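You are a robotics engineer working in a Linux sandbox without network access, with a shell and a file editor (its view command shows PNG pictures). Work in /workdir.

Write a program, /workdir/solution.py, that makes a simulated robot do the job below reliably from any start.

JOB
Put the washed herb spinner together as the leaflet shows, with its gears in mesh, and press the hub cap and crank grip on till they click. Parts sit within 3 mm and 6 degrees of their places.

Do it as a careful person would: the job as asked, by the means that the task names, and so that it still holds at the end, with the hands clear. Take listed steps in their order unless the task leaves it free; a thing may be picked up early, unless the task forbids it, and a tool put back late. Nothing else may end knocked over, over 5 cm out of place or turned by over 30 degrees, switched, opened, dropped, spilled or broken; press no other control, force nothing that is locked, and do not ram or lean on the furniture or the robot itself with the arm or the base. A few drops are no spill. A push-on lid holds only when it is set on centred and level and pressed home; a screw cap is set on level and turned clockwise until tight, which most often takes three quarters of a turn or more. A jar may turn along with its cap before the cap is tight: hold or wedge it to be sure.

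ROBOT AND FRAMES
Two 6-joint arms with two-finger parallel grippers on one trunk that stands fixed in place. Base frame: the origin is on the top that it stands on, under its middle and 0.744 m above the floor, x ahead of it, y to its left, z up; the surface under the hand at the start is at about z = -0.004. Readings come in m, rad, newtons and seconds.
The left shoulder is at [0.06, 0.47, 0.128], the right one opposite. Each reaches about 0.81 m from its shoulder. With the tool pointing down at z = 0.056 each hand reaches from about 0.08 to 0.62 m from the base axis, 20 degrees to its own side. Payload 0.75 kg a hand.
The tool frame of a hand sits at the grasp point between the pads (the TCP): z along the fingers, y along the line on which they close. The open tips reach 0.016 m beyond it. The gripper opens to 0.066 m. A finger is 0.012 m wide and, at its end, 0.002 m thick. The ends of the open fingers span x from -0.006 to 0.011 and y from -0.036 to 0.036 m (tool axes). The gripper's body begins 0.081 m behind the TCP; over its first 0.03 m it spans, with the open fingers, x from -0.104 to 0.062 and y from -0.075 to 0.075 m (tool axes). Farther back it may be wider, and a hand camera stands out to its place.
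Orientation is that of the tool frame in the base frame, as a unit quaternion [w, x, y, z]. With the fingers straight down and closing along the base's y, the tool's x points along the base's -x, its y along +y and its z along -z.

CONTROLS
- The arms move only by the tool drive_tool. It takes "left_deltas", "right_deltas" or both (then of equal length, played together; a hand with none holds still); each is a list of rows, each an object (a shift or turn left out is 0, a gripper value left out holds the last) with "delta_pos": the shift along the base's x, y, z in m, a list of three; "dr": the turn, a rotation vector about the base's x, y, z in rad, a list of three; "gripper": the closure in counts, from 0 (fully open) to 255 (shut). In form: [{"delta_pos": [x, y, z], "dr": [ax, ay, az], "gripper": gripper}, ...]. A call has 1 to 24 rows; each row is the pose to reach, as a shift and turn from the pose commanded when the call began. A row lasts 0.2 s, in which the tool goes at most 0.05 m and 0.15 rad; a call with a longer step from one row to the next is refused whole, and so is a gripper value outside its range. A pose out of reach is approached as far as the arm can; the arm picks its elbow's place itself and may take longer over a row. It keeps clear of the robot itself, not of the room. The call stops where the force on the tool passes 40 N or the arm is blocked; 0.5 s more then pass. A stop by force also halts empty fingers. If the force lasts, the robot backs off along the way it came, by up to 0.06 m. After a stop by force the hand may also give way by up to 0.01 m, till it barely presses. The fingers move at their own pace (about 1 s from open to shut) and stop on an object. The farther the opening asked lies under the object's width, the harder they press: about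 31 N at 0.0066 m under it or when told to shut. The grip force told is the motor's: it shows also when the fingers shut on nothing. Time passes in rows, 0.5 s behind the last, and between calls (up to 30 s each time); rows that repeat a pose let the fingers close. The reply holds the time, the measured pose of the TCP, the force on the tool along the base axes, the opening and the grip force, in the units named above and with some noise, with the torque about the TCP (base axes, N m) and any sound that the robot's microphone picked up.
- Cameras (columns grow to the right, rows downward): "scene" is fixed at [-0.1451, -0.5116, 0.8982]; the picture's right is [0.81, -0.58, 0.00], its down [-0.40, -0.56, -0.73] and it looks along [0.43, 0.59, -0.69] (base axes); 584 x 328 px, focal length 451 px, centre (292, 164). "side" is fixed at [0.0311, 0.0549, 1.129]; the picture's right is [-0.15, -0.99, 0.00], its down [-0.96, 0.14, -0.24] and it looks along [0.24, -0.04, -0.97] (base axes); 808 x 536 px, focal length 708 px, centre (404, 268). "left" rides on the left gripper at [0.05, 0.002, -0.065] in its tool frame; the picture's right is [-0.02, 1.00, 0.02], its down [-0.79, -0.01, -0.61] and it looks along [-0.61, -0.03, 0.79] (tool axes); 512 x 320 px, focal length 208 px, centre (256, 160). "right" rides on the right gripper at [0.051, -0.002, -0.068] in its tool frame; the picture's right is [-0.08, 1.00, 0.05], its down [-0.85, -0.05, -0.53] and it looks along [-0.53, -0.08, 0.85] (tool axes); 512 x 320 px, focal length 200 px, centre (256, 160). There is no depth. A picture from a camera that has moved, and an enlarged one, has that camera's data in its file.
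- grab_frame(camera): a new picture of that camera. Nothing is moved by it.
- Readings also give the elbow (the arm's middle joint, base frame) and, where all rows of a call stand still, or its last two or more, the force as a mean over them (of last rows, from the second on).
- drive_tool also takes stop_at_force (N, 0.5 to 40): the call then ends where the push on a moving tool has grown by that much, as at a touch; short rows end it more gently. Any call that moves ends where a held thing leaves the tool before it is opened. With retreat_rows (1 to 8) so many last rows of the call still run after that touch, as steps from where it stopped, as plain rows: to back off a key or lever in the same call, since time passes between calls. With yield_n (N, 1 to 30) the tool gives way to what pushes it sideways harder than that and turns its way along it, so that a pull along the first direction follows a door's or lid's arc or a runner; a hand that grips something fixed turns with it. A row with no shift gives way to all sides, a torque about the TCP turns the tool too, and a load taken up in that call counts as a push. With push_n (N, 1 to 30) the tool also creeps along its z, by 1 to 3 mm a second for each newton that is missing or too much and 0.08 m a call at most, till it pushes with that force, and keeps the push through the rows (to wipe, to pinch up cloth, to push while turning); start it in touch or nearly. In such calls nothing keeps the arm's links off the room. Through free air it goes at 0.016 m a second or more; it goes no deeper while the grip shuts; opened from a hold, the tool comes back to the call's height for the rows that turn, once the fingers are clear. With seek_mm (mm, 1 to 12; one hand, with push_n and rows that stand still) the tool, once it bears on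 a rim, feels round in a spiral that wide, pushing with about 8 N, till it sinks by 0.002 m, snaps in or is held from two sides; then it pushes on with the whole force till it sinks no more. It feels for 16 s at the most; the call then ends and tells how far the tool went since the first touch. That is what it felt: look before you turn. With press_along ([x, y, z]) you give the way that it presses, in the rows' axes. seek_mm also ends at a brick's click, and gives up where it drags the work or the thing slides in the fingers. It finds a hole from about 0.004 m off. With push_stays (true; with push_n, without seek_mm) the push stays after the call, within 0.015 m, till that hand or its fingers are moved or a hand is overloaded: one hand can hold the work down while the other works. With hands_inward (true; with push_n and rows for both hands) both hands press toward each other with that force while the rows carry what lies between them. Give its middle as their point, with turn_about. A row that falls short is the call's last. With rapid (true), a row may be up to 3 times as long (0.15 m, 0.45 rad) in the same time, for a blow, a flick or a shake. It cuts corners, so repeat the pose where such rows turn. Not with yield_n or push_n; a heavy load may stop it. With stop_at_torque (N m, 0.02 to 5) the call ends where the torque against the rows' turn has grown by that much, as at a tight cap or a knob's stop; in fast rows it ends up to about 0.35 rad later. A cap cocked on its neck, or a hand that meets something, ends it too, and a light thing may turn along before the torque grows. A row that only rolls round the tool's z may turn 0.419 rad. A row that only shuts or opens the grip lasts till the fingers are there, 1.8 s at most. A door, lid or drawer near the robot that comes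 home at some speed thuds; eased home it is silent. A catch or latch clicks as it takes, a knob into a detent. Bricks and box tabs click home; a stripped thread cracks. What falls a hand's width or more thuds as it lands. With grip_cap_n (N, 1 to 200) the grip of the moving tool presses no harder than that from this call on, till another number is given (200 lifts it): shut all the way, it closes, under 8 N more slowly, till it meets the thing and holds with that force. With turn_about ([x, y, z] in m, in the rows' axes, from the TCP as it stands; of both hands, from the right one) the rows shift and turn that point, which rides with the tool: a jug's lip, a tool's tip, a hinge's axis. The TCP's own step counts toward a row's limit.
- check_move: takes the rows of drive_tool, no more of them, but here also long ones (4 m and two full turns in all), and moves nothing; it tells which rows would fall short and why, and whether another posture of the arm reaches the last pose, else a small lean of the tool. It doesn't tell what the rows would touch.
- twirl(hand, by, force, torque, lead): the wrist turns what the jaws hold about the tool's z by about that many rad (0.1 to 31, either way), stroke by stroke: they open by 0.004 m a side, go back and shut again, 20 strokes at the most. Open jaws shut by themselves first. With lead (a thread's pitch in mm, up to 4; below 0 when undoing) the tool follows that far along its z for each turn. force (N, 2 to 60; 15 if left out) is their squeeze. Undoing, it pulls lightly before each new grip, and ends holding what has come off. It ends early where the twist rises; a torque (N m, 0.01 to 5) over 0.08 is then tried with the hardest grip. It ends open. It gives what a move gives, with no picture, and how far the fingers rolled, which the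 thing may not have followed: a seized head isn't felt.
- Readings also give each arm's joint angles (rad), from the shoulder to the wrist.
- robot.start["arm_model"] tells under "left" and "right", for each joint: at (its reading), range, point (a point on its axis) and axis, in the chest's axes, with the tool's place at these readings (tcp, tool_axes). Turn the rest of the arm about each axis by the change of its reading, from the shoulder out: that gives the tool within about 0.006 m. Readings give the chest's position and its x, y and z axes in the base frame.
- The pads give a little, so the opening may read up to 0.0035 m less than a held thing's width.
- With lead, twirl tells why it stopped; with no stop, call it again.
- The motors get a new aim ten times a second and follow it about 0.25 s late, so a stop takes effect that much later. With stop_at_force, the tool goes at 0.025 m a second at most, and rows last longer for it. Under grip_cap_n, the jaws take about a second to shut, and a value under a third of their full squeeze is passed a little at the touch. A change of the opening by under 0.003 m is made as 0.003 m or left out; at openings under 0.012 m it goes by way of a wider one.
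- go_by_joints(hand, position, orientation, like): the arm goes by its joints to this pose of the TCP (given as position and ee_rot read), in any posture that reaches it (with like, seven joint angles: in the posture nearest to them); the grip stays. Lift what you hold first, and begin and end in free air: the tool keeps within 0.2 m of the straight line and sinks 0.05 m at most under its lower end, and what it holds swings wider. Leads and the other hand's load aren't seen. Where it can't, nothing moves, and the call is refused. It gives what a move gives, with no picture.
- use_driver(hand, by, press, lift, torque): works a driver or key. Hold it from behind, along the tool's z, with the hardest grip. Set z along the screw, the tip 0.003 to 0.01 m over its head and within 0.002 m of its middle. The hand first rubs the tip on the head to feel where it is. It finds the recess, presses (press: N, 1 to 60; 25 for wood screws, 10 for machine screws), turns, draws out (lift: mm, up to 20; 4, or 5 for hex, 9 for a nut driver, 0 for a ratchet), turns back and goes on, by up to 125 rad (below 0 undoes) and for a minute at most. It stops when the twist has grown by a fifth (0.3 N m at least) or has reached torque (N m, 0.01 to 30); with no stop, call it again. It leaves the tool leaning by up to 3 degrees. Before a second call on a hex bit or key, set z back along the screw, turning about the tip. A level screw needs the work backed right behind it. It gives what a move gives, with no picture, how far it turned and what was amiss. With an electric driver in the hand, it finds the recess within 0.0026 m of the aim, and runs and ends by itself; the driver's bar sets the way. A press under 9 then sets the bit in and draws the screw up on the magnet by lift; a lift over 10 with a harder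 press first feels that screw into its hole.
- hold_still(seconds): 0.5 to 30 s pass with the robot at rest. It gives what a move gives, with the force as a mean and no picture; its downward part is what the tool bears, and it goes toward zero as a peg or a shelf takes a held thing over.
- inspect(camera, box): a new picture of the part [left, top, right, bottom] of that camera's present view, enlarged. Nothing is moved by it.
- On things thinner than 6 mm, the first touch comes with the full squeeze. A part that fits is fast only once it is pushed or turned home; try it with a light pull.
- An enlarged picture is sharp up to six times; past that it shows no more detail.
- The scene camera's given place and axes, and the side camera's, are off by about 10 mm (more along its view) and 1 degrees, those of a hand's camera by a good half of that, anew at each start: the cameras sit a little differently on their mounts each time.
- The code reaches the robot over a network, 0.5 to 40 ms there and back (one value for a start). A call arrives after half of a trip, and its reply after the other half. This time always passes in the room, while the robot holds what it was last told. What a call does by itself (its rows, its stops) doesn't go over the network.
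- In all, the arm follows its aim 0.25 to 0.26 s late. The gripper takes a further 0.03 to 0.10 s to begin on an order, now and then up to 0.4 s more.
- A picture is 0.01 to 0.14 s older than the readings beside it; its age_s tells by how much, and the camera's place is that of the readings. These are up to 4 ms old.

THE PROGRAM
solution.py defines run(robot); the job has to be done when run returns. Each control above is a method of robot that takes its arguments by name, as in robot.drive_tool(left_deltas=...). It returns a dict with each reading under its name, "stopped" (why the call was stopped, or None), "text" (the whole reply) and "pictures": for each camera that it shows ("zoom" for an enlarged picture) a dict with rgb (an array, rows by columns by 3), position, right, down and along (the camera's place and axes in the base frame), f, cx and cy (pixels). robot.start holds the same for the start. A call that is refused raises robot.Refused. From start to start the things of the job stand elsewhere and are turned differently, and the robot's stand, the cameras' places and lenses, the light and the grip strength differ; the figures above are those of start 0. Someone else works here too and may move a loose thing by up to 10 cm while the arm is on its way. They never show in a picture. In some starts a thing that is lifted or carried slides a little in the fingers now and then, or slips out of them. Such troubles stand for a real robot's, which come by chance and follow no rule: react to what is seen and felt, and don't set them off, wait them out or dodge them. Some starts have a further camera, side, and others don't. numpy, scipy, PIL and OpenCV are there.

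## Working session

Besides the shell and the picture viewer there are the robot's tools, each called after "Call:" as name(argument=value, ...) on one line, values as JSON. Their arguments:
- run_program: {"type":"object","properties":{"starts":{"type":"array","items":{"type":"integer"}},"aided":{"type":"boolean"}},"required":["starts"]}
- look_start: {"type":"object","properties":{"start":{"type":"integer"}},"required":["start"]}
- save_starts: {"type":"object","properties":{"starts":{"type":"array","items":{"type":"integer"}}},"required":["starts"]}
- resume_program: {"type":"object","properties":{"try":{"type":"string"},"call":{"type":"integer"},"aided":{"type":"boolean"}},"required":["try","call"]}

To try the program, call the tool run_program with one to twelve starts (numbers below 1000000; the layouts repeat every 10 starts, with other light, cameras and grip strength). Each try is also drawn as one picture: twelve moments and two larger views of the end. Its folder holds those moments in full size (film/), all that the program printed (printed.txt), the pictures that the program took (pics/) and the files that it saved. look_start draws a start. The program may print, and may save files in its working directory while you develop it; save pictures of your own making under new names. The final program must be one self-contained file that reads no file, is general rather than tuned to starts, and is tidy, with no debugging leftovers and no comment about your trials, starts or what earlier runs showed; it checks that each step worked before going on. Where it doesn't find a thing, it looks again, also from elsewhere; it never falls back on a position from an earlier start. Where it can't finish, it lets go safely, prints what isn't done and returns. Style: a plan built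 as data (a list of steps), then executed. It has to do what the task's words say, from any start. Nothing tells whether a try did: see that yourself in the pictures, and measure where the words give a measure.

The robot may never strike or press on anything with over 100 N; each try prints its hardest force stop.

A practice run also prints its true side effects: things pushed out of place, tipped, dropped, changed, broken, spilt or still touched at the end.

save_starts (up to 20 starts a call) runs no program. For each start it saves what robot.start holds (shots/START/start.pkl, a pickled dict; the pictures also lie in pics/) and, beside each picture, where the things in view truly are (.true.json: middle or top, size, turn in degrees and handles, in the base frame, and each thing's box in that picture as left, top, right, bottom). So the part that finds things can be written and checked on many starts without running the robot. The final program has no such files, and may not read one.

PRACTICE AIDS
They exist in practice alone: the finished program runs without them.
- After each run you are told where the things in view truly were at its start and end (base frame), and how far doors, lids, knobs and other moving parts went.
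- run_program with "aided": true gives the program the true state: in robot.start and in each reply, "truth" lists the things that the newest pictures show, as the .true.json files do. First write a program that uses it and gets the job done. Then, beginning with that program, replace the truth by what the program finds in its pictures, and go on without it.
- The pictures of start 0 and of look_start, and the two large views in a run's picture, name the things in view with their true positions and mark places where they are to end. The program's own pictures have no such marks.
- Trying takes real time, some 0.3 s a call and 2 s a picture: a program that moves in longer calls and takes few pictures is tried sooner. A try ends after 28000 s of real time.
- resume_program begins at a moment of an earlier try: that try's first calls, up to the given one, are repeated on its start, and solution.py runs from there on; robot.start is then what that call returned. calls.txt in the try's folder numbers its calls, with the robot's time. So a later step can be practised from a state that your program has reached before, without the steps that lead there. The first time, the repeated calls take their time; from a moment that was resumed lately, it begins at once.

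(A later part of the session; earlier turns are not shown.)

```bash
cd /workdir && cat src/70_job*
```

```text
# ---------------------------------------------------------------- the plan

def onto_hexagon(part, shaft, _):
    """The turn that brings the pinion's bore in line with the shaft."""
    return wrap(shaft.yaw - part.yaw, 60 * DEG)


def in_mesh(teeth):
    """The rule for the turn that brings a gear's teeth in step with the pinion's, across a pin at a given bearing."""
    def turn(part, pinion, pin):
        return wrap(pin - (pinion.yaw - pin) * PINION_TEETH / teeth - part.yaw, 2 * np.pi / teeth)
    return turn


@dataclass(frozen=True)
class Place:
    """Sets a part on its seat. Lengths are in mm."""
    part: str
    kind: Kind
    base: str  # the seated part by which its place is found
    seat: tuple  # where its foot ends, in the frame of the base
    gates: tuple  # (height over the seat, tolerance) of each place at which it has to thread in
    mate: str = None  # the part to which its turn is matched,
    phase: object = None  # and the rule for that
    drop: float = 0.0  # how far over its seat it is let go, for want of room for the fingers


@dataclass(frozen=True)
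class Press:
    """Presses a part on, from where it rests loosely, until it clicks."""
    part: str


PLAN = [
    Place("basket", BASKET, "bowl", (0, 0, 9.2), ((75, 2.5), (12, 1.5)), drop=6),
    Place("drive plate", PLATE, "bowl", (0, 0, 65.3), ((19, 2.5), (6, 0.8))),
    Place("lid", LID, "drive plate", (0, 0, 8.6), ((40, 1.2), (21, 1.0), (9, 0.7))),
    Place("pinion", PINION, "lid", (0, 0, 12), ((34.5, 0.8), (17, 0.5)), "drive plate", onto_hexagon),
    *(Place(f"idler {i + 1}", IDLER, "lid", tuple(polar(PIN_CIRCLE, i * 120 * DEG, 12)), ((17.5, 0.7), (13.5, 0.5)),
            "pinion", in_mesh(IDLER_TEETH)) for i in range(3)),
    Place("crank wheel", WHEEL, "lid", (0, 0, 11.1), ((15, 0.7),), "pinion", in_mesh(RING_TEETH)),
    Place("hub cap", CAP, "crank wheel", (0, 0, 26.4), ((8, 0.6),)),
    Press("hub cap"),
    Place("crank grip", GRIP, "crank wheel", (CRANK_ARM, 0, 28.2), ((16, 0.6),)),
    Press("crank grip"),
]


# ---------------------------------------------------------------- carrying it out

class Fitting:
    """Leads a held part onto its seat, measuring both after every move."""

    def __init__(self, job, step):
        self.job, self.step, self.arm, self.scene = job, step, job.fitter, job.scene
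        self.part, self.base, self.mate = (job.scene.parts.get(name) for name in (step.part, step.base, step.mate))
        self.misses = 0

    def seat(self, height=0.0):
        return apply(self.base.pose, np.array(self.step.seat) * self.scene.unit + UP * height)

    @property
    def offset(self):
        """Where the part's foot is from its seat, in the axes of the base."""
        return (self.part.place - self.seat()) @ self.base.pose[:3, :3]

    @property
    def tilt(self):
        return swing(self.part.pose[:3, 2], self.base.pose[:3, 2])

    @property
    def turn(self):
        if self.mate is None:
            return 0.0
        return self.step.phase(self.part, self.mate, self.base.yaw + bearing(self.step.seat))

    def reached(self, height):
        return self.offset[2] < height + 1.8 * MM

    def tool(self, height):
        """The pose of the hand in which the part is in line with its seat, this high over it."""
        axes = rot(self.base.pose[:3, 2] * self.turn) @ rot(self.tilt) @ self.part.pose[:3, :3]
        return pose(axes, self.seat(height)) @ inv(self.part.hand)

    def look(self):
        view = self.arm.look(self.scene.scale)
        self.scene.locate_held(view, self.arm)
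        fit = self.scene.follow(view, self.base, 3 * MM)
        self.misses = 0 if fit.score > Scene.LEAST_SCORE else self.misses + (fit.count > 0)
        if self.misses > 3:
            raise Setback(f"the {self.base.name} is no longer where it was")
        note(" ERR", self.part.name, self.offset / MM, "tilt", self.tilt[:2] / DEG, "turn", self.turn / DEG, "up", self.arm.held_up / MM)  #dbg

    def lookouts(self, tool):
        """Poses on three sides of this one from which the camera sees base and mate past the held part, best first."""
        def worth(there):
            total = -0.6 * norm(there[:3, 3] - tool[:3, 3]) / MM
            if (there @ self.part.hand)[0, 3] + self.part.kind.radius * MM > self.job.planner.back + 30 * MM:
                return -np.inf
            for target in filter(None, (self.base, self.mate)):
                view = self.arm.view_from(there, self.scene.scale)
                view.screen(self.part.kind.shape, there @ self.part.hand, 1.2 * self.scene.unit)
                for other in self.scene.stack:
                    if other is not target:
                        view.screen(other.kind.shape, other.pose)
                tags = view.outline(target.kind.shape, target.pose)[2]
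                marks = tags == (target.kind.mark.tag if target.kind.mark else "")
                if target is self.base and len(tags) < 100:
                    return -np.inf
                total += min(np.sum(~marks), 200) + (3 if target is self.base else 6) * min(np.sum(marks), 70)
            return total

        sides = [[self.arm.chain.within_reach(shifted(tool, polar(radius * MM, (side + angle) * DEG)))
                  for radius in (25, 50, 85, 120, 160, 200) for angle in (0, 30, 60, 90)] for side in (0, 120, 240)]
        best = sorted((max(poses, key=worth) for poses in sides), key=worth, reverse=True)
        note("LOOKOUTS", [(round(norm(b[:3, 3] - tool[:3, 3]) / MM), worth(b).__round__(0)) for b in best])  #dbg
        return [there for there in best if np.isfinite(worth(there))]

    def sight(self, lookout):
        """Measures base and mate from a lookout. Tells whether they were seen, with the turns that matter."""
        self.job.travel(self.arm, lookout, self.part)
        view, former = self.arm.look(self.scene.scale), self.base.pose
        self.scene.locate_held(view, self.arm)
        fit = self.scene.follow(view, self.base, 15 * MM)
        seen = fit.sure and (fit.marked or not any(self.step.seat[:2]))
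        note(" PEEK", self.offset / MM, seen)  #dbg
        if seen and self.mate is not None:
            fit = self.scene.measure(view, self.mate, 2 * MM, tilt=0.1 * DEG, depth=0.1 * MM, turned=True)
            seen = fit.marked and fit.score > Scene.SURE_SCORE
            self.mate.pose = fit.pose if seen else self.mate.pose
        # Far from the seat the arm's own errors are other ones, so a small shift that is seen from there is no real one.
        if norm(self.offset[:2]) > 70 * MM and norm(self.base.place - former[:3, 3]) < 5 * MM:
            self.scene.put(self.base, former @ pose(rot_z(self.base.yaw - bearing(former[:3, 0]))))
        return seen

    def approach(self):
        """Brings the part over its seat, by way of a place from which that can be seen, if there is one."""
        height = self.scene.stack_top - self.seat()[2] + 20 * MM
        tool, cost = self.job.planner.delivery(self.arm, self.part, self.seat(height))
        if np.isinf(cost):
            raise Setback(f"the seat of the {self.part.name} is out of reach")
        lookouts = self.lookouts(tool)
        if not lookouts:
            self.sight(tool)
        elif not any(self.sight(lookout) for lookout in lookouts):
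            raise Setback(f"the seat of the {self.part.name} can't be made out")
        self.arm.move(self.tool(height), self.tool((self.step.gates[0][0] + 13) * MM), speed=0.08)
        self.look()

    def align(self, height, tolerance):
        """Centres, levels and turns the part this high over its seat."""
        for count in range(16):
            miss = self.seat(height) - self.part.place
            patience = 1 + count / 8
            aside, upward = norm(self.offset[:2]), abs(miss[2])
            if aside > 7 * MM and self.offset[2] < (self.step.gates[0][0] - 8) * MM:
                raise Setback(f"the {self.part.name} has missed its way in")
            crooked = abs(self.turn) > (0.7 if self.part.kind.large else 1.5) * DEG * patience
            if aside > 3.5 * MM or upward > 5 * MM or norm(self.tilt) > 1.7 * DEG * patience:
                self.arm.move(self.tool(height + min(1.5 * MM + norm(miss) / 10, 6 * MM)), speed=0.05)
            elif aside > tolerance * patience or upward > 2 * MM or crooked:
                gain = 0.7 if aside < 1.5 * MM else 1.0
                self.arm.trim(self.part.place, miss * (gain, gain, upward > 1.2 * MM), self.turn)
            else:
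                return
            self.look()
        raise Setback(f"the {self.part.name} does not come in line with its seat")

    def sink(self, height):
        """Lowers the part to this height, or until it bears on something."""
        for count in range(16):
            left = self.offset[2] - height
            if left < 0.6 * MM or self.arm.held_up > 4 * MM and count:
                break
            shift = -self.base.pose[:3, 2] * np.clip(left, 2.5 * MM, (7 if count == 0 or height < 5 * MM else 14) * MM)
            if count == 0:
                self.arm.trim(self.part.place, shift)
            else:
                level = np.clip(self.tilt, -DEG, DEG) * (self.arm.held_up < 2 * MM)
                change = nudged(self.part.pose, np.r_[shift, level]) @ inv(self.part.pose)
                self.arm.move(change @ self.arm.goal, speed=0.025, touching=True)
            self.look()
            if height > self.step.drop * MM and self.reached(height):
                break

    def wriggle(self):
        """Circles and twists the part a little, under the light push with which it came to a halt."""
        goal, pivot = self.arm.goal, pose(None, self.part.place)
        twist = (3 if self.part.kind.large else 9) * DEG
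        path = [pivot @ pose(rot_z(twist * np.sin(angle / 2)), polar(2.2 * MM, angle)) @ inv(pivot) @ goal
                for angle in np.arange(12) * np.pi / 3]
        note("WRIGGLE")  #dbg
        self.arm.move(*path, goal, speed=0.1, touching=True)
        self.look()

    def lower(self):
        """Threads the part through each gate in turn, down to its seat or until it jams."""
        stops = [(height + 2.5) * self.scene.unit for height, _ in self.step.gates] + [self.step.drop * MM]
        for (_, tolerance), start, stop in zip(self.step.gates, stops, stops[1:]):
            self.align(start, tolerance * MM)
            self.sink(stop)
            if not self.reached(stop):
                snap(self.part.place, 0.05)  #dbg
                self.wriggle()
                self.sink(stop)
            if not self.reached(stop):
                return

    def run(self):
        for allowance in (0, 2, 2):
            self.approach()
            try:
                self.lower()
            except Stop:
                self.look()
            if self.reached((self.step.drop + allowance) * MM):
                break
            self.arm.relax()
        else:
            raise Setback(f"the {self.part.name} does not go down onto its seat")
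        self.job.release(self.arm, self.part, (5 if self.step.drop else 9) * MM)

    def check(self):
        """Looks from above where on the stack the part is, and whether that is its seat."""
        scene, part = self.scene, self.part
        top = scene.columns(scene.others())[:, 2].max()
        post = (*self.seat()[:2], max(top + 35 * MM, 0.155 if part.pose is not None else 0.2))
        self.arm.travel(pose(facing(self.arm.heading(self.seat())), post), post[2])
        view = self.arm.look(scene.scale)
        if not scene.follow(view, self.base, 10 * MM).sure:
            raise Setback(f"the {self.base.name} is not where it should be")
        if part.pose is None:
            spots = [place for _, place in view.spots(part.kind, self.seat(8 * MM)[2]) if norm(place - self.seat()) < 0.1]
            fits = [scene.match(view, part.kind, pose(None, place), 15 * MM, 8 * DEG, 8 * MM, turned=True)
                    for place in [self.seat(), *spots]]
            part.pose = max(fits, key=lambda fit: fit.score).pose
        else:
            part.pose = pose(rot(self.tilt) @ part.pose[:3, :3], self.seat())
        scene.locate(view, part, 4 * MM, tilt=3 * DEG)
        note("CHECK", self.part.name, self.offset / MM, "tilt", self.tilt[:2] / DEG); note_truth(self.part.kind)  #dbg
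        part.seated = (norm(self.offset[:2]) < 2.8 * MM and -5 * MM < self.offset[2] < 2 * MM
                       and norm(self.tilt) < (1.8 if part.kind.large else 5) * DEG)


class Job:
    ATTEMPTS = 4

    def __init__(self, robot, plan):
        self.plan = plan
        self.fitter, self.helper = Arm(robot, "left"), Arm(robot, "right")
        self.scene = Scene({plan[0].base: BOWL, **{step.part: step.kind for step in plan if isinstance(step, Place)}})
        self.planner = None

    def park(self, arm):
        arm.travel(pose(facing(0), arm.chain.shoulder + (0.22, 0, 0.14)), 0.19)

    def travel(self, arm, tool, part=None):
        """Takes a hand, with the part that it holds, to a pose by a way that clears everything on the table."""
        arm.travel(tool, self.planner.safe_height(arm, tool, part))

    def find_bowl(self):
        """Finds the bowl, and by it the size of the parts, the height of the table and the fitting arm's errors."""
        bowl = self.scene.parts["bowl"]
        bowl.pose = self.scene.survey(self.fitter, [bowl], self.scene.table, tilt=4 * DEG, depth=8 * MM).get(bowl)
        self.require(bowl)
        self.scene.calibrate(self.fitter, bowl, known=False)

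    def find_lost(self):
        lost = [part for part in self.scene.parts.values() if part.pose is None]
        for part, found in self.scene.survey(self.fitter, lost, self.scene.table).items():
            part.pose = found

    def find_parts(self):
        self.find_lost()
        self.require(*self.scene.parts.values())
        self.planner = Planner(self.scene)

    def find_stack(self):
        """Finds the seated parts again, by the topmost large one."""
        if not self.scene.stack:
            return
        top = [part for part in self.scene.stack if part.kind.large][-1]
        found = self.scene.survey(self.fitter, [top], top.place[2], tilt=0.3 * DEG, depth=0.3 * MM).get(top)
        if found is None:
            raise Setback(f"the {top.name} is nowhere to be seen")
        self.scene.put(top, pose(rot_z(top.yaw), (*found[:2, 3], top.place[2])))

    def calibrate_helper(self):
        wheel = self.scene.parts["crank wheel"]
        self.require(wheel)
        self.park(self.fitter)
        self.scene.calibrate(self.helper, wheel, known=True)
        self.park(self.helper)

    def bring_bowl(self):
        """Moves the empty bowl nearer, if it stands too far off for the hand to work upright over it."""
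        bowl = self.scene.parts["bowl"]
        self.require(bowl)
        if len(self.scene.stack) < 2 and norm((bowl.place - self.fitter.chain.shoulder)[:2]) > 0.515:
            bowl.seated = False
            self.pick(bowl, self.planner.grasp(bowl, [self.fitter], 30, lean_cost=3.0))
            self.set_down(self.fitter)
        bowl.seated = True

    @staticmethod
    def require(*parts):
        for part in parts:
            if part.pose is None:
                raise Setback(f"the {part.name} is nowhere to be seen")

    def home_in(self, arm, part, goal, **options):
        """Looks at a part and trims the hand's place, till it is at the goal that goes with the part's pose."""
        for count in range(4):
            self.scene.locate(arm.look(self.scene.scale), part, 4 * MM, **options)
            miss = goal()[:3, 3] - arm.tool[:3, 3]
            if norm(miss) < 1.3 * MM or count == 3:
                return
            arm.trim(arm.tool[:3, 3], miss)

    def pick(self, part, grasp):
        if np.isinf(grasp.cost):
            raise Setback(f"the {part.name} can't be got at")
        arm, scene, planned = grasp.arm, self.scene, part.place.copy()
        note("PICK", part.name, arm.side, grasp.heading / DEG, grasp.lean / DEG, grasp.side, grasp.cost, planned / MM)  #dbg
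        arm.grip(part.kind.hold.opening * MM)
        self.travel(arm, shifted(grasp.tool(part, scene.unit), UP * 65 * MM))
        scene.locate(arm.look(scene.scale), part, 20 * MM, turned=True)
        if norm(part.place - planned) > 18 * MM:
            raise Setback(f"the {part.name} has been moved")
        for height, speed in ((25, 0.08), (9, 0.04)):
            arm.move(shifted(grasp.tool(part, scene.unit), UP * height * MM), speed=speed)
            scene.locate(arm.look(scene.scale), part, 5 * MM)
        arm.move(shifted(grasp.tool(part, scene.unit), UP * MM), speed=0.025)
        self.home_in(arm, part, lambda: grasp.tool(part, scene.unit))
        arm.grip(0)
        note("  grip", arm.opening / MM, part.kind.hold.width * scene.scale)  #dbg
        if not max(Arm.EMPTY, part.kind.hold.width * scene.unit - 5 * MM) < arm.opening < (part.kind.hold.width + 4) * MM:
            raise Setback(f"the fingers missed the {part.name}")
        arm.load, arm.clicks, part.hand = part, 0, inv(arm.tool) @ part.pose
        scene.locate_held(arm.look(scene.scale), arm, tilt=4 * DEG)
        arm.move(shifted(arm.tool, UP * 35 * MM), speed=0.06)
        scene.locate_held(arm.look(scene.scale), arm, tilt=4 * DEG)

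    def release(self, arm, part, gap):
        arm.relax()
        arm.grip(arm.opening + gap)
        arm.unload()
        arm.move(shifted(arm.tool, UP * 28 * MM), speed=0.04)

    def set_down(self, arm):
        """Stands the held part, if there is one, on a free spot of the table."""
        part = arm.load
        if part is None:
            return
        tool = self.planner.free_spot(arm, part, self.fitter)
        note("SET DOWN", part.name, tool[:3, 3] / MM, heading_of(tool) / DEG)  #dbg
        foot = (tool @ part.hand)[:3, 3]
        self.travel(arm, shifted(tool, UP * 25 * MM), part)
        with suppress(Setback):
            self.scene.locate_held(arm.look(self.scene.scale), arm)
        tool = pose(rot(swing(part.pose[:3, 2], UP)) @ part.pose[:3, :3], foot) @ inv(part.hand)
        arm.move(shifted(tool, UP * 4 * MM), speed=0.05)
        for _ in range(6):
            arm.trim(part.place, -UP * 3 * MM, touching=True)
            if arm.held_up > 3.5 * MM:
                break
        self.release(arm, part, 12 * MM)
        self.scene.locate(arm.look(self.scene.scale), part, 6 * MM)

    def fetch(self, part):
        """Gets a part into the fitting hand; by way of a handier spot, where it can't be taken as it lies."""
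        self.require(part)
        grasp = self.planner.grasp(part, [self.fitter], part.kind.lean, lean_cost=3.0)
        if grasp.cost > 5 + 3 * part.kind.large:
            shift = self.planner.grasp(part, [self.fitter, self.helper], 40, lean_cost=1.0)
            if shift.cost < grasp.cost - 2:
                if shift.arm is self.helper:
                    self.park(self.fitter)
                self.pick(part, shift)
                self.set_down(shift.arm)
                if shift.arm is self.helper:
                    self.park(self.helper)
                grasp = self.planner.grasp(part, [self.fitter], part.kind.lean, lean_cost=3.0)
        self.pick(part, grasp)

    def place(self, step):
        self.bring_bowl()
        fitting = Fitting(self, step)
        if fitting.part.pose is None or norm(fitting.offset) < 10 * MM:
            fitting.check()
        if not fitting.part.seated:
            self.fetch(fitting.part)
            fitting.run()
            fitting.check()
        if not fitting.part.seated:
            raise Setback(f"the {step.part} is not seated")

    def press(self, step):
        """Sets the shut fingertips on the top of a part, and pushes harder and harder until it clicks."""
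        arm, scene, part = self.fitter, self.scene, self.scene.parts[step.part]
        axes = facing(arm.heading(part.place))

        def over_top(height):
            return pose(axes, part.place + UP * (part.kind.height * scene.unit + height) - axes @ TIP)

        if not arm.clicks:
            self.travel(arm, over_top(20 * MM))
            scene.locate(arm.look(scene.scale), part, 5 * MM, tilt=0.1 * DEG)
            arm.grip(4 * MM)
            arm.move(over_top(3 * MM), speed=0.03)
            self.home_in(arm, part, lambda: over_top(3 * MM), tilt=0.1 * DEG)
            arm.trim(apply(arm.tool, TIP), -UP * 7 * MM, touching=True)
            pushed = 0
            with suppress(Stop):
                while not arm.clicks and pushed < 48 and arm.held_up > 0.4 * MM * (pushed - 6):
                    arm.bear_down(3)
                    pushed += 3
                arm.bear_down(-pushed)
            self.withdraw(arm)
        if not arm.clicks:
            raise Setback(f"the {part.name} did not click")

    def withdraw(self, arm):
        """Takes a hand straight up from the work. It keeps a loose load, and lets go of anything else."""
        arm.relax()
        if arm.load is not None and arm.opening < Arm.EMPTY:
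            arm.load.pose = None
            arm.unload()
        if arm.load is None:
            arm.grip(arm.opening + 8 * MM)
        if arm.tool[2, 3] < 0.19:
            arm.move(shifted(arm.tool, UP * (0.2 - arm.tool[2, 3])), speed=0.08)
        if arm.load is None:
            arm.grip(Arm.FULL_OPENING)

    def clear_hands(self):
        self.withdraw(self.helper)
        self.withdraw(self.fitter)
        self.set_down(self.helper)
        self.park(self.helper)

    def take_stock(self):
        """Looks how things lie now, and leaves both hands empty."""
        self.clear_hands()
        if self.fitter.load is not None:
            with suppress(Setback):
                self.find_stack()
            self.set_down(self.fitter)
            self.withdraw(self.fitter)
        if self.planner is not None:
            self.find_stack()
            self.find_lost()

    def attempt(self, task, *arguments):
        """Does a task. After a setback it takes stock and begins the task again."""
        for count in range(self.ATTEMPTS):
            try:
                if count:
                    self.take_stock()
                return task(*arguments)
            except Setback as setback:
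                note("SETBACK", setback); snap(self.fitter.tool[:3, 3] - UP * 0.04, 0.15)  #dbg
                reason = setback
        raise reason

    def finish(self):
        """Sets down what the hands still hold, and takes them clear of the work."""
        for arm in (self.helper, self.fitter):
            for action in (self.withdraw, self.set_down, self.withdraw, self.park):
                with suppress(Setback):
                    action(arm)

    def run(self):
        steps, actions = list(self.plan), {Place: self.place, Press: self.press}
        try:
            for task in (self.clear_hands, self.find_bowl, self.find_parts, self.calibrate_helper):
                self.attempt(task)
            while steps:
                self.attempt(actions[type(steps[0])], steps[0])
                steps.pop(0)
            note("ALL DONE")  #dbg
        except Setback as setback:
            print("Not done:", ", ".join(f"{type(step).__name__.lower()} {step.part}" for step in steps), "-", setback)
        self.finish()


def run(robot):
    Job(robot, PLAN).run()
```

```bash
cd /workdir && cat src/50_scene.py src/60_plan.py
```

```text
# ---------------------------------------------------------------- what lies where

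@dataclass(eq=False)
class Part:
    name: str
    kind: Kind
    pose: np.ndarray = None  # of the middle of its foot, or None while it isn't found
    hand: np.ndarray = None  # its pose in the tool frame, while it is held
    seated: bool = False

    @property
    def place(self):
        return self.pose[:3, 3]

    @property
    def yaw(self):
        return bearing(self.pose[:3, 0])


class Scene:
    """The poses of the parts, their common size, and the height of the table."""
    LOOKOUTS = ((0.35, 0.29), (0.35, 0.42), (0.35, 0.55), (0.35, 0.16), (0.32, 0.07), (0.24, 0.08),
                (0.42, 0.19), (0.25, 0.27), (0.44, 0.35), (0.28, 0.48), (0.44, 0.50), (0.36, 0.64))
    CALIBRATION_POSTS = (0.0, 0.0, 0.24), (-0.01, 0.06, 0.165), (-0.01, -0.06, 0.165), (0.01, 0.0, 0.125)
    LEAST_SCORE, SURE_SCORE, LEAST_MARK = 0.3, 0.45, 0.27

    def __init__(self, kinds):
        self.parts = {name: Part(name, kind) for name, kind in kinds.items()}
        self.scale, self.table = 1.0, 0.0

    @property
    def unit(self):
        """The length of a nominal millimetre."""
        return self.scale * MM

    def others(self, part=None):
        return [other for other in self.parts.values() if other is not part and other.pose is not None]

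    @property
    def stack(self):
        """The seated parts, from the bottom up."""
        return [part for part in self.others() if part.seated]

    @property
    def stack_top(self):
        return self.columns(self.stack)[:, 2].max()

    def columns(self, parts):
        """Upright cylinders that cover these parts: x, y, top and radius of each."""
        columns = [np.zeros((0, 4))]
        for part in parts:
            discs = np.array(part.kind.shape.discs) * self.unit
            tops = apply(part.pose, discs[:, :3]) + UP * discs[:, 3:] * norm(part.pose[:2, 2])
            columns.append(np.c_[tops, discs[:, 3]])
        return np.vstack(columns)

    def match(self, view, kind, guess, doubt, tilt, depth=4 * MM, turned=False):
        """The best fit of a kind of part within doubt of a guess."""
        shape, starts = kind.shape, [guess]
        view.zoom(view.outline(shape, guess)[0], doubt + 3 * MM)
        if doubt > 8 * MM:
            starts.append(view.search(shape, guess, doubt, 2.5 * depth, ROUND))
        starts.append(view.search(shape, starts[-1], 5 * MM, depth, ROUND))
        reach = (5 if kind.large else 2) * MM
        fits = [view.fit(shape, start, (4 * MM, 4 * MM, depth), tilt, only=ROUND, reach=reach) for start in starts]
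        best = max(fits, key=lambda fit: fit.score * np.sqrt(fit.count))
        if kind.mark and best.score > self.LEAST_SCORE / 2:
            if turned or view.shows(shape, best.pose, kind.mark):
                start = view.spin(shape, best.pose, kind.mark, loyalty=0.12 * (kind.large and not turned))
                marked = view.fit(shape, start, (MM, MM, min(depth, MM)), tilt, 2 * DEG, reach=1.1 * MM)
                best.marked, best.scores = marked.scores.get(kind.mark.tag, 0) > self.LEAST_MARK, marked.scores
                if best.marked or turned:
                    best.pose = marked.pose
        return best

    def screen(self, view, part):
        """Lets the parts around this one hide what they cover in a view."""
        view.screens = view.screens[:1]
        for other in self.others(part):
            if norm(other.place - part.place) < 0.2:
                view.screen(other.kind.shape, other.pose)

    def put(self, part, new):
        """Gives a part a new pose. The seated parts move as one."""
        change = new @ inv(part.pose)
        for other in self.others():
            if other is part or other.seated and part.seated:
                other.pose = change @ other.pose

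    def measure(self, view, part, doubt, tilt=2 * DEG, **options):
        """The fit of a part in this view, near where it was. A seated part is known to keep its height and tilt."""
        self.screen(view, part)
        fit = self.match(view, part.kind, part.pose, doubt, tilt, **options)
        note_fit(view, part, fit)  #dbg
        if fit.score < self.SURE_SCORE:
            wider = self.match(view, part.kind, part.pose, doubt + 15 * MM, tilt if part.seated else 4 * tilt, **options)
            note_fit(view, part, wider)  #dbg
            fit = wider if wider.score > fit.score + 0.08 and wider.count > 0.7 * fit.count else fit
        return fit

    def locate(self, view, part, doubt, **options):
        """Takes a part's pose from this view. A loose part that isn't there counts as lost."""
        fit = self.measure(view, part, doubt, **options)
        if fit.score < self.LEAST_SCORE:
            if not part.seated and part.hand is None:
                part.pose = None
            raise Setback(f"the {part.name} is not where it should be")
        self.put(part, fit.pose)
        return fit

    def locate_held(self, view, arm, **options):
        self.locate(view, arm.load, 2 * MM, **options)
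        arm.load.hand = inv(arm.tool) @ arm.load.pose

    def follow(self, view, part, doubt):
        """Keeps track of a seated part, by as much of it as shows."""
        self.screen(view, part)
        points = view.outline(part.kind.shape, part.pose, ROUND)[0]
        if len(points) < 20:
            return Fit(part.pose)
        if len(points) > 55 and norm(points[:, :2].std(0)) > 28 * MM:
            fit = self.measure(view, part, doubt, tilt=0.1 * DEG, depth=0.8 * MM)
        else:
            view.zoom(points, 7 * MM)
            for spread, reach in ((0.3 * MM, 2.5 * MM), (2 * MM, 7 * MM)):
                fit = view.fit(part.kind.shape, part.pose, (spread, spread, spread / 2), 0.02 * DEG, reach=reach)
                if fit.score > self.SURE_SCORE:
                    break
            note_fit(view, part, fit)  #dbg
        fit.sure = fit.score > 0.4 and fit.count > 0.6 * len(points)
        if fit.sure:
            self.put(part, fit.pose)
        return fit

    def _overlaps(self, kind, place, other_kind, other_place):
        return norm((place - other_place)[:2]) < (kind.radius + other_kind.radius - 10) * self.unit

    def _sort_out(self, sightings, parts):
        """Gives each part the best sighting of its kind that overlaps no better one."""
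        chosen = {}
        for kind, fit in sorted(sightings, key=lambda sighting: (not sighting[0].large, -sighting[1].score)):
            free = [part for part in parts if part.kind is kind and part not in chosen]
            if free and not any(self._overlaps(kind, fit.pose[:3, 3], part.kind, taken.pose[:3, 3])
                                for part, taken in chosen.items()):
                chosen[free[0]] = fit
        return chosen

    def survey(self, arm, parts, floor, tilt=1.5 * DEG, depth=1.5 * MM):
        """Seeks parts that stand at this height, from one lookout after another. Gives the poses of those found."""
        known = [other for other in self.others() if not any(
            part.pose is not None and other.hand is None and self._overlaps(part.kind, part.place, other.kind, other.place)
            for part in parts)]
        axes = facing(0) if arm.load is None else rot_z(-heading_of(arm.tool)) @ arm.tool[:3, :3]
        sightings, chosen = [], {}
        for lookout in self.LOOKOUTS:
            if sum(fit.score > self.SURE_SCORE for fit in chosen.values()) == len(parts):
                break
            arm.travel(pose(rot_z(-np.pi / 2) @ axes, (*lookout, 0.25)), 0.2)
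            arm.calibrate()
            view = arm.look(self.scale)
            for other in known:
                view.screen(other.kind.shape, other.pose)
            for kind in sorted({part.kind for part in parts}, key=lambda kind: -kind.radius):
                for clarity, place in view.spots(kind, floor):
                    taken = [(part.kind, fit.pose[:3, 3]) for part, fit in chosen.items() if fit.score > self.SURE_SCORE]
                    taken += [(part.kind, part.place) for part in known if part.hand is None]
                    if (norm((place - view.camera[:3, 3])[:2]) > (0.3 if lookout[1] > 0.1 else 0.45)
                            or any(self._overlaps(kind, place, *other) for other in taken)):
                        continue
                    view.pictures = view.pictures[:1]
                    fit = self.match(view, kind, pose(None, place), 10 * MM, tilt, depth, turned=True)
                    note_spot(view, kind, clarity, fit)  #dbg
                    if fit.score > self.LEAST_SCORE:
                        sightings.append((kind, fit))
                        chosen = self._sort_out(sightings, parts)
        return {part: pose(rot_z(bearing(fit.pose[:3, 0])), fit.pose[:3, 3]) for part, fit in chosen.items()}

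    def calibrate(self, arm, part, known):
        """Finds an arm's joint offsets from views of a large part; unless that is known, also its place and size."""
        place, sights = part.place.copy(), []
        for post in self.CALIBRATION_POSTS:
            position = place + rot_z(arm.heading(place)) @ post
            arm.travel(pose(facing(arm.heading(position)), position), 0.16)
            arm.calibrate()
            view = arm.look(self.scale)
            self.locate(view, part, 35 * MM, tilt=4 * DEG)
            sights.append((arm.reading, inv(view.camera) @ part.pose))
        slope = arm.chain.jacobian(arm.reading)[:3]

        def misfits(x):
            seen = np.array([arm.chain.forward(reading + x[:6] * DEG) @ arm.mount @ pose(local[:3, :3], local[:3, 3] * x[6])
                             for reading, local in sights])
            return np.c_[(seen[:, :3, 3] - x[7:]) / (0.55 * MM), seen[:, :2, 2] / (0.2 * DEG)].ravel()

        def residuals(x):
            return np.r_[misfits(x), x[:6] / (1, 0.5, 0.7, 3, 3, 3), slope @ x[:6] * DEG / (2 * MM),
                         known * (x[6] - 1) / 0.002, known * (x[7:] - place) / (1.5 * MM)]

        x = least_squares(residuals, np.r_[np.zeros(6), 1, place], x_scale="jac").x
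        note("CALIB", arm.side, x[:6], self.scale * x[6] * 100, x[7:] / MM, np.abs(misfits(x)).max())  #dbg
        if np.abs(misfits(x)).max() > (10 if known else 6):
            raise Setback(f"the views of the {part.name} do not agree")
        arm.offsets, part.pose = x[:6] * DEG, pose(rot_z(part.yaw), x[7:])
        if not known:
            self.scale, self.table = self.scale * x[6], x[9]


# ---------------------------------------------------------------- choosing grasps

TIP = np.array([2.5, 0.0, 15.0]) * MM


def hand_hull(opening):
    """Points on the fingers, camera, body and wrist of a hand, in the tool frame."""
    half, points = opening / MM / 2, []
    for rise in np.r_[0:96:8]:
        width = 1 + 0.45 * rise if rise < 52 else 43
        points += product((-2.4 - 0.37 * rise, 7.4 + 0.2 * rise), (-half - width, -half, half, half + width), [rise])
    points += product((40, 72), (-23, 0, 23), (66, 82))
    points += product(np.linspace(-104, 62, 9), np.linspace(-75, 75, 8), (96, 126))
    points += product((-42, 0, 42), (-42, 0, 42), (155, 185, 215))
    return (np.array(points) * (1, 1, -1)) * MM + UP * TIP[2]


@dataclass
class Grasp:
    """A way to take a part: the hand's heading and lean and, for a rim, the side of the part that it takes."""
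    arm: Arm
    heading: float
    lean: float
    side: int
    cost: float = np.inf

    def tool(self, part, unit):
        hold, axes = part.kind.hold, facing(self.heading, self.lean)
        around = part.yaw if part.kind is WHEEL else self.heading + self.side * np.pi / 2
        spot = polar(hold.radius, around - part.yaw, hold.height + 5 * np.sin(self.lean))
        return pose(axes, apply(part.pose, spot * unit) - axes @ TIP)


class Planner:
    """Rates poses of a hand by its reach and by the room around it."""
    HEADINGS = np.arange(-180, 180, 15) * DEG
    LEANS = 0, 15, 30, 40
    STRANGERS_HEIGHT = 0.135

    def __init__(self, scene):
        """Whatever lies beyond the outermost parts is taken to be somebody else's ground."""
        self.scene = scene
        x, y, _, radius = scene.columns(scene.others()).T
        self.back, self.right, self.left = (x + radius).max(), (y - radius).min() + 0.02, (y + radius).max()

    def cost(self, arm, tool, hull, columns):
        stretch, bend, twist = arm.chain.posture(tool)
        if not (0.17 < stretch < Chain.MOST_STRETCH - 4 * MM and 0.3 < bend < Chain.MOST_BEND and abs(twist) < 2.6):
            return np.inf
        points = apply(tool, hull)
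        aside = norm(points[:, None, :2] - columns[:, :2], axis=-1) - columns[:, 3]
        gap = np.maximum(aside, points[:, 2:] - columns[:, 2]).min(initial=1.0)
        if gap < MM:
            return np.inf
        x, y, z = (points - UP * self.scene.table).T
        beyond = np.max([self.right - y, y - self.left, x - self.back - 0.4 * z, 0.09 - np.hypot(x, y)], 0)
        trespass = (beyond.clip(0) * (self.STRANGERS_HEIGHT - z).clip(0)).max()
        return (0.25 * abs(twist) + (max(0, stretch - 0.55) / 0.016) ** 2 + (max(0, 0.016 - gap) / 0.005) ** 2
                + trespass / 0.0015)

    def safe_height(self, arm, goal, part):
        """The height at which a hand and its load clear everything on the way to a pose, however they turn."""
        hull = hand_hull(arm.opening)
        if part is not None:
            foot = polar(part.kind.radius * self.scene.unit, np.arange(12) * np.pi / 6)
            hull = np.vstack([hull, apply(part.hand, foot)])
        points = np.vstack([hull @ tool[:3, :3].T for tool in (arm.tool, goal)])
        way = np.linspace(arm.tool[:2, 3], goal[:2, 3], 30)
        columns = self.scene.columns(self.scene.others(part))
        room = np.r_[norm(way[:, None] - columns[:, :2], axis=-1).min(0) - columns[:, 3],
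                     min(way[:, 1].min() - self.right, self.left - way[:, 1].max())]
        tops = np.r_[columns[:, 2] + 18 * MM, self.scene.table + self.STRANGERS_HEIGHT]
        near = room < norm(points[:, :2], axis=1, keepdims=True) + 30 * MM
        return np.where(near, tops - points[:, 2:], 0).max()

    def grasp(self, part, arms, most_lean, lean_cost):
        """The best grasp of a part that these arms have."""
        hull, columns = hand_hull(part.kind.hold.opening * MM), self.scene.columns(self.scene.others(part))
        columns = columns[norm(columns[:, :2] - part.place[:2], axis=1) > columns[:, 3] + 2 * MM]
        leans = [lean * DEG for lean in self.LEANS if lean <= most_lean]
        grasps = [Grasp(*way) for way in product(arms, self.HEADINGS, leans, (1, -1)[:1 + part.kind.large])]
        for grasp in grasps:
            grasp.cost = self.cost(grasp.arm, grasp.tool(part, self.scene.unit), hull, columns) + lean_cost * grasp.lean
            if part.kind is WHEEL:
                ahead = np.cos(grasp.heading - part.yaw)
                grasp.cost += ahead ** 2 if ahead > -0.3 else np.inf
        return min(grasps, key=lambda grasp: grasp.cost)

    def delivery(self, arm, part, foot, axis=UP):
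        """The best pose of the hand in which the held part stands on this spot, and its cost."""
        hull = hand_hull(arm.opening + 10 * MM)
        columns = self.scene.columns(self.scene.others(part))
        upright = rot(swing(part.pose[:3, 2], axis)) @ part.pose[:3, :3]
        tools = [pose(rot(axis * turn) @ upright, foot) @ inv(part.hand) for turn in self.HEADINGS]
        costs = [self.cost(arm, tool, hull, columns)
                 + (max(0, norm((tool[:3, 3] - arm.chain.shoulder)[:2]) - 0.46) / 0.04) ** 2 * (arm.side == "left")
                 for tool in tools]
        return tools[np.argmin(costs)], min(costs)

    def free_spot(self, arm, part, fitter):
        """The pose in which a hand sets its part down on a free spot that is handy for the fitting arm."""
        spots = np.array(list(product(np.arange(0.16, 0.48, 0.02), np.arange(-0.04, 0.44, 0.02), [self.scene.table])))
        x, y, top, radius = self.scene.columns(self.scene.others(part)).T
        gaps = np.hypot(spots[:, :1] - x, spots[:, 1:2] - y) - radius - part.kind.radius * self.scene.unit
        crowding = ((0.03 + 0.6 * top - gaps).clip(0).max(1) / 0.02) ** 2
        far = sum(((norm((spots - each.chain.shoulder)[:, :2], axis=1) - reach).clip(0) / 0.025) ** 2
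                  for each, reach in ((fitter, 0.47), (arm, 0.56)))
        costs = np.where(gaps.min(1) > 5 * MM, crowding + far + norm(spots - part.place, axis=1), np.inf)
        choices = [(*self.delivery(arm, part, spots[i]), costs[i]) for i in np.argsort(costs)[:25]]
        tool, *costs = min(choices, key=lambda choice: choice[1] + choice[2])
        if np.isinf(sum(costs)):
            raise Setback(f"there is no room to set the {part.name} down")
        return tool
```

```bash
cd /workdir && cat src/10_head.py src/20_shape.py src/25_parts.py
```

```text
"""Puts the herb spinner together: basket, drive plate, lid, pinion, idlers, crank wheel, hub cap, crank grip.

Each part is found by its colour and then measured by fitting its known outline to the hand camera's
pictures. The held part and its seat are measured in the same view, so the arm's own errors cancel.
"""
import re
from contextlib import suppress
from dataclasses import dataclass, field
from itertools import product

import cv2
import numpy as np
from scipy.optimize import least_squares
from scipy.spatial.transform import Rotation

MM = 1e-3
DEG = np.pi / 180
UP = np.array([0.0, 0.0, 1.0])
WORK_AREA = (0.06, 0.66), (-0.36, 0.68)
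norm, inv = np.linalg.norm, np.linalg.inv


# ---------------------------------------------------------------- geometry

def rot(vector):
    return Rotation.from_rotvec(np.array(vector, float)).as_matrix()


def rot_z(angle):
    return rot(UP * angle)


def rotvec(matrix):
    return Rotation.from_matrix(matrix).as_rotvec()


def pose(rotation=None, position=None):
    result = np.eye(4)
    if rotation is not None:
        result[:3, :3] = rotation
    if position is not None:
        result[:3, 3] = position
    return result


def apply(frame, points):
    return np.asarray(points) @ frame[:3, :3].T + frame[:3, 3]


def shifted(frame, shift):
    return pose(frame[:3, :3], frame[:3, 3] + shift)


def nudged(frame, change):
    """The frame, shifted by change[:3] and turned about its own origin by change[3:]."""
    return pose(rot(change[3:6]) @ frame[:3, :3], frame[:3, 3] + change[:3])


def difference(goal, frame):
    return np.r_[goal[:3, 3] - frame[:3, 3], rotvec(goal[:3, :3] @ frame[:3, :3].T)]


def unit(vector):
    return vector / (norm(vector, axis=-1, keepdims=True) + 1e-12)


def swing(a, b):
    """The least turn that takes direction a to direction b, as a rotation vector."""
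    axis = np.cross(a, b)
    return unit(axis) * np.arctan2(norm(axis), np.dot(a, b))


def wrap(angle, period=2 * np.pi):
    return (angle + period / 2) % period - period / 2


def bearing(vector):
    return np.arctan2(vector[1], vector[0])


def heading_of(tool):
    """The way that a hand faces: level, across its closing line, from its camera toward its fingers."""
    return bearing(tool[:3, 1]) - np.pi / 2


def facing(heading, lean=0.0):
    """The tool's axes with the fingers down, its camera looking along heading, and the tips leaning that way."""
    return rot_z(heading) @ rot((0, -lean, 0)) @ np.diag([-1.0, 1.0, -1.0])


def polar(radius, angle, height=0.0):
    return np.stack(np.broadcast_arrays(radius * np.cos(angle), radius * np.sin(angle), height), -1)


# ---------------------------------------------------------------- shapes of the parts

class Shape:
    """A part's sharp edges and opaque faces, in mm about its own axis, from its foot up."""

    def __init__(self):
        self.points, self.tangents, self.tags = np.zeros((0, 3)), np.zeros((0, 3)), []
        self.faces, self.flanks, self.discs = [], [], []

    def _add(self, points, tangents, tag):
        self.points = np.vstack([self.points, points])
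        self.tangents = np.vstack([self.tangents, np.broadcast_to(tangents, points.shape)])
        self.tags += [tag] * len(points)

    def lathe(self, tag, profile, rims=(), flanks=(), at=(0.0, 0.0)):
        """Adds a turned body: its (radius, height) profile, and which corners and stretches show as edges."""
        for i in rims:
            radius, height = profile[i]
            count = 24 if radius < 5.8 else 56 if radius < 20 else 140
            angles = (np.arange(count) + 0.5) * 2 * np.pi / count
            self._add(polar(radius, angles, height) + [*at[:2], 0], polar(1, angles + np.pi / 2), tag)
        faces = [(*at[:2], *a, *b) for a, b in zip(profile, profile[1:])]
        self.faces += faces
        self.discs += [(*at[:2], height, radius) for radius, height in profile]
        self.flanks += [(faces[i], tag) for i in flanks]
        return self

    def line(self, tag, a, b, count):
        a, b = np.array(a, float), np.array(b, float)
        self._add(a + np.outer((np.arange(count) + 1) / (count + 1), b - a), unit(b - a), tag)
        return self

    def outline(self, eye):
        """Points, directions and tags of all edges, with the flanks' outlines as seen from eye."""
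        points, tangents, tags = [self.points], [self.tangents], list(self.tags)
        shares = np.linspace(0.1, 0.9, 9)
        for (x, y, r0, z0, r1, z1), tag in self.flanks:
            toward = eye[:2] - (x, y)
            cosine = (r0 + (r1 - r0) * (eye[2] - z0) / (z1 - z0)) / (norm(toward) + 1e-9)
            if abs(cosine) < 0.95:
                for angle in bearing(toward) + np.array([-1, 1]) * np.arccos(cosine):
                    a, b = polar(r0, angle, z0), polar(r1, angle, z1)
                    points.append(a + np.outer(shares, b - a) + (x, y, 0))
                    tangents.append(np.tile(unit(b - a), (len(shares), 1)))
                    tags += [tag] * len(shares)
        return np.vstack(points), np.vstack(tangents), np.array(tags)

    def hides(self, points, eye):
        """Which of the points a face of this shape hides from eye."""
        x, y, r0, z0, r1, z1 = np.array(self.faces, float).T
        ray = unit(eye - points)
        dx, dy, dz = ray.T[:, :, None]
        px, py, pz = points[:, :1] - x, points[:, 1:2] - y, points[:, 2:] - z0
        flat = z0 == z1
        rise = np.where(flat, 1.0, z1 - z0)
        slope = (r1 - r0) / rise
        with np.errstate(all="ignore"):
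            t = -pz / dz
            radius = np.hypot(px + t * dx, py + t * dy)
            hit = flat & (t > 0.6) & ((radius - r0) * (radius - r1) < 0)
            level = r0 + slope * pz
            a = dx * dx + dy * dy - (slope * dz) ** 2
            b = px * dx + py * dy - level * slope * dz
            root = np.sqrt(b * b - a * (px * px + py * py - level * level))
            for t in ((-b - root) / a, (-b + root) / a):
                hit |= ~flat & (t > 0.6) & (np.abs((pz + t * dz) / rise - 0.5) < 0.5)
        return hit.any(1)


class Fingers(Shape):
    """The outline of both fingers as the hand's camera sees it, in mm in the tool frame."""
    EDGES = (((6.5, 0, 15), (-2, 0, 15), 10), ((-1.99, -0.23, 16), (-16.86, 3.93, -24), 24),
             ((7.3, 0.78, 16), (10.84, 8.85, -2), 16))
    KNUCKLE = 21, 38, -33  # the outer corner of a finger's thick base

    def __init__(self, opening):
        super().__init__()
        self.half = opening / MM / 2
        for side in (-1, 1):
            for a, b, count in self.EDGES:
                self.line("finger", self.place(a, side), self.place(b, side), count)

    def place(self, point, side):
        return np.add(point, (0, self.half, 0)) * (1, side, 1)

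    def hides(self, points, eye):
        rays = points - eye
        _, y, z = (eye + rays * (self.KNUCKLE[0] - eye[0]) / np.minimum(rays[:, :1], -1e-6)).T
        hidden = (points[:, 0] < self.KNUCKLE[0]) & (z < self.KNUCKLE[2]) & (np.abs(y) > self.half + 3)
        hidden &= np.abs(y) < self.half + self.KNUCKLE[1]
        for side in (-1, 1):
            inside = (side * points[:, 1] > self.half) | (points[:, 0] < 3)
            for a, b, _ in self.EDGES:
                normal = unit(np.cross(self.place(a, side) - eye, self.place(b, side) - eye))
                inside &= (points - eye) @ normal * np.sign((self.place((2, 2, 4), side) - eye) @ normal) > 0.01
            hidden |= inside
        return hidden


def add_hexagon(shape, radius, top, foot=None):
    corners = (np.arange(7) + 0.5) * 60 * DEG
    for a, b in zip(corners, corners[1:]):
        shape.line("hex", polar(radius, a, top), polar(radius, b, top), 6)
        if foot is not None:
            shape.line("hex", polar(radius, a, top), polar(radius, a, foot), 10)
    return shape


def add_teeth(shape, count, root):
    tip = root + 3.85
    shape.discs.append((0, 0, 9, tip))
    for angle in np.arange(count) * 2 * np.pi / count:
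        turn = rot_z(angle)
        shape.line("teeth", turn @ (root, 0, 9), turn @ (tip, 0, 9), 3)
        for side in (-1, 1):
            shape.line("teeth", turn @ (tip, 0.4 * side, 1.2), turn @ (tip, 0.4 * side, 7.5), 2)
            shape.line("teeth", turn @ (root, 1.7 * side, 1.2), turn @ (tip, 0.4 * side, 1.2), 2)
    return shape


def lid_shape():
    shape = Shape().lathe("body", [(78.75, 0), (78.75, 12), (52.3, 12), (52.3, 24), (50.4, 24), (49, 22.4),
                                   (49, 12), (7.5, 12), (7.5, 9)], range(8))
    for angle in np.arange(3) * 120 * DEG:
        shape.lathe("pins", [(3, 12), (3, 26), (2, 27), (0, 27)], (0, 1), (0,), polar(PIN_CIRCLE, angle))
    return shape


@dataclass(frozen=True)
class Hold:
    """Where the fingertips take a part: how far off its axis, how high, how thick it is there, how wide they open."""
    radius: float
    height: float
    width: float
    opening: float


@dataclass(frozen=True)
class Mark:
    """The edges that show how a part is turned."""
    tag: str
    period: float  # the angle after which they repeat
    step: float = 2.0  # the angle between two turns that are tried,
    slack: float = 0.15  # and how far off an edge may lie in such a try
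    least: int = 16  # how many of their points have to be in view


@dataclass(frozen=True, eq=False)
class Kind:
    """What is known of a part beforehand, in mm and degrees at the nominal size."""
    shape: Shape
    tone: tuple  # weights of log red, green and blue that set it off from the table
    rims: tuple  # (radius, height) of the circles that make its silhouette
    hold: Hold
    mark: Mark = None
    lean: float = 0.0  # how far the hand may lean while fitting it

    @property
    def radius(self):
        return self.rims[0][0]

    @property
    def height(self):
        return max(disc[2] for disc in self.shape.discs)

    @property
    def large(self):
        return self.radius > 30


PIN_CIRCLE, CRANK_ARM = 27.0, 36.0
PINION_TEETH, IDLER_TEETH, RING_TEETH = 12, 15, 42
ROUND = ("body", "shaft")
STEEL, GREEN, WHITE = (-2.4, 1.6, 0.8), (-1.3, 1.6, -0.3), (-0.5, 0.5, 1.2)
RED, YELLOW, BLACK = (1.2, -1.5, 0), (-0.3, 1.6, -1.2), (-0.5, -0.3, 0)

BOWL = Kind(
    Shape().lathe("body", [(64.6, 2), (74.77, 82), (71.66, 82), (62, 4), (0, 4)], (1, 2), (0,))
           .lathe("body", [(26, 4), (26, 9), (5, 9), (5, 14.5), (1.5, 18), (0, 18)], (1, 2, 3, 4), (2, 3)),
    STEEL, ((74.8, 82),), Hold(72.5, 69, 3, 26))
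BASKET = Kind(
    Shape().lathe("body", [(54.8, 0), (63.75, 62), (60.7, 62), (51.9, 4), (5.5, 4), (5.5, 0)], range(5), (0,)),
    GREEN, ((63.8, 62), (54.8, 0)), Hold(61.6, 53, 3, 26), lean=15)
PLATE = Kind(
    add_hexagon(Shape().lathe("body", [(59, 0), (60, 6), (63.8, 6), (63.8, 9), (7, 9)], (2, 3))
                       .lathe("shaft", [(7, 9), (7, 21.4), (4.9, 21.4), (4.9, 37.7), (4, 39.1), (4, 54), (3, 55.2),
                                        (0, 55.2)], (0, 1, 4, 5, 6), (0, 4)), 5.8, 37.7, 21.4),
    WHITE, ((63.8, 8),), Hold(0, 41, 8, 30), Mark("hex", 60), lean=15)
LID = Kind(lid_shape(), WHITE, ((78.8, 12), (78.8, 0)), Hold(50.65, 14, 3.3, 22),
           Mark("pins", 120, 2, 0.5, 45), lean=40)
PINION = Kind(
    add_teeth(add_hexagon(Shape().lathe("body", [(9.78, 0), (9.78, 9), (9.78, 18), (6.3, 18), (6.3, 0)], (2,), (1,)),
                          6.1, 18), PINION_TEETH, 9.78),
    RED, ((12.5, 3), (9.8, 18)), Hold(0, 11, 19.6, 32), Mark("hex", 60))
IDLER = Kind(
    add_teeth(Shape().lathe("body", [(12.8, 0), (12.8, 9), (7, 9), (7, 18), (3.27, 18), (3.27, 16), (0, 16)],
                            (1, 2, 3, 4), (2,)), IDLER_TEETH, 12.8),
    YELLOW, ((15.5, 7),), Hold(0, 10.5, 14, 26), Mark("teeth", 24, 1.5))
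WHEEL = Kind(
    Shape().lathe("body", [(48.3, 1.7), (48.3, 23), (47.35, 24.1), (4.45, 24.1), (4.45, 20)], range(4), (0,))
           .lathe("pins", [(6.5, 24.1), (6.5, 27), (5, 27), (5, 43), (4, 44), (0, 44)], range(5), (2,), (CRANK_ARM, 0)),
    GREEN, ((48.3, 24), (48.3, 2)), Hold(CRANK_ARM, 30, 10, 28), Mark("pins", 360, 3, 0.5, 45), lean=30)
CAP = Kind(Shape().lathe("body", [(11, 0), (11, 12), (9, 14), (0, 14)], range(3), (0,)),
           WHITE, ((11, 13), (11, 0)), Hold(0, 3.5, 22, 38))
GRIP = Kind(Shape().lathe("body", [(10.45, 0), (10.45, 25), (7.5, 28), (0, 28)], range(3), (0,)),
            BLACK, ((10.5, 26), (10.5, 0)), Hold(0, 12, 21, 38))
```

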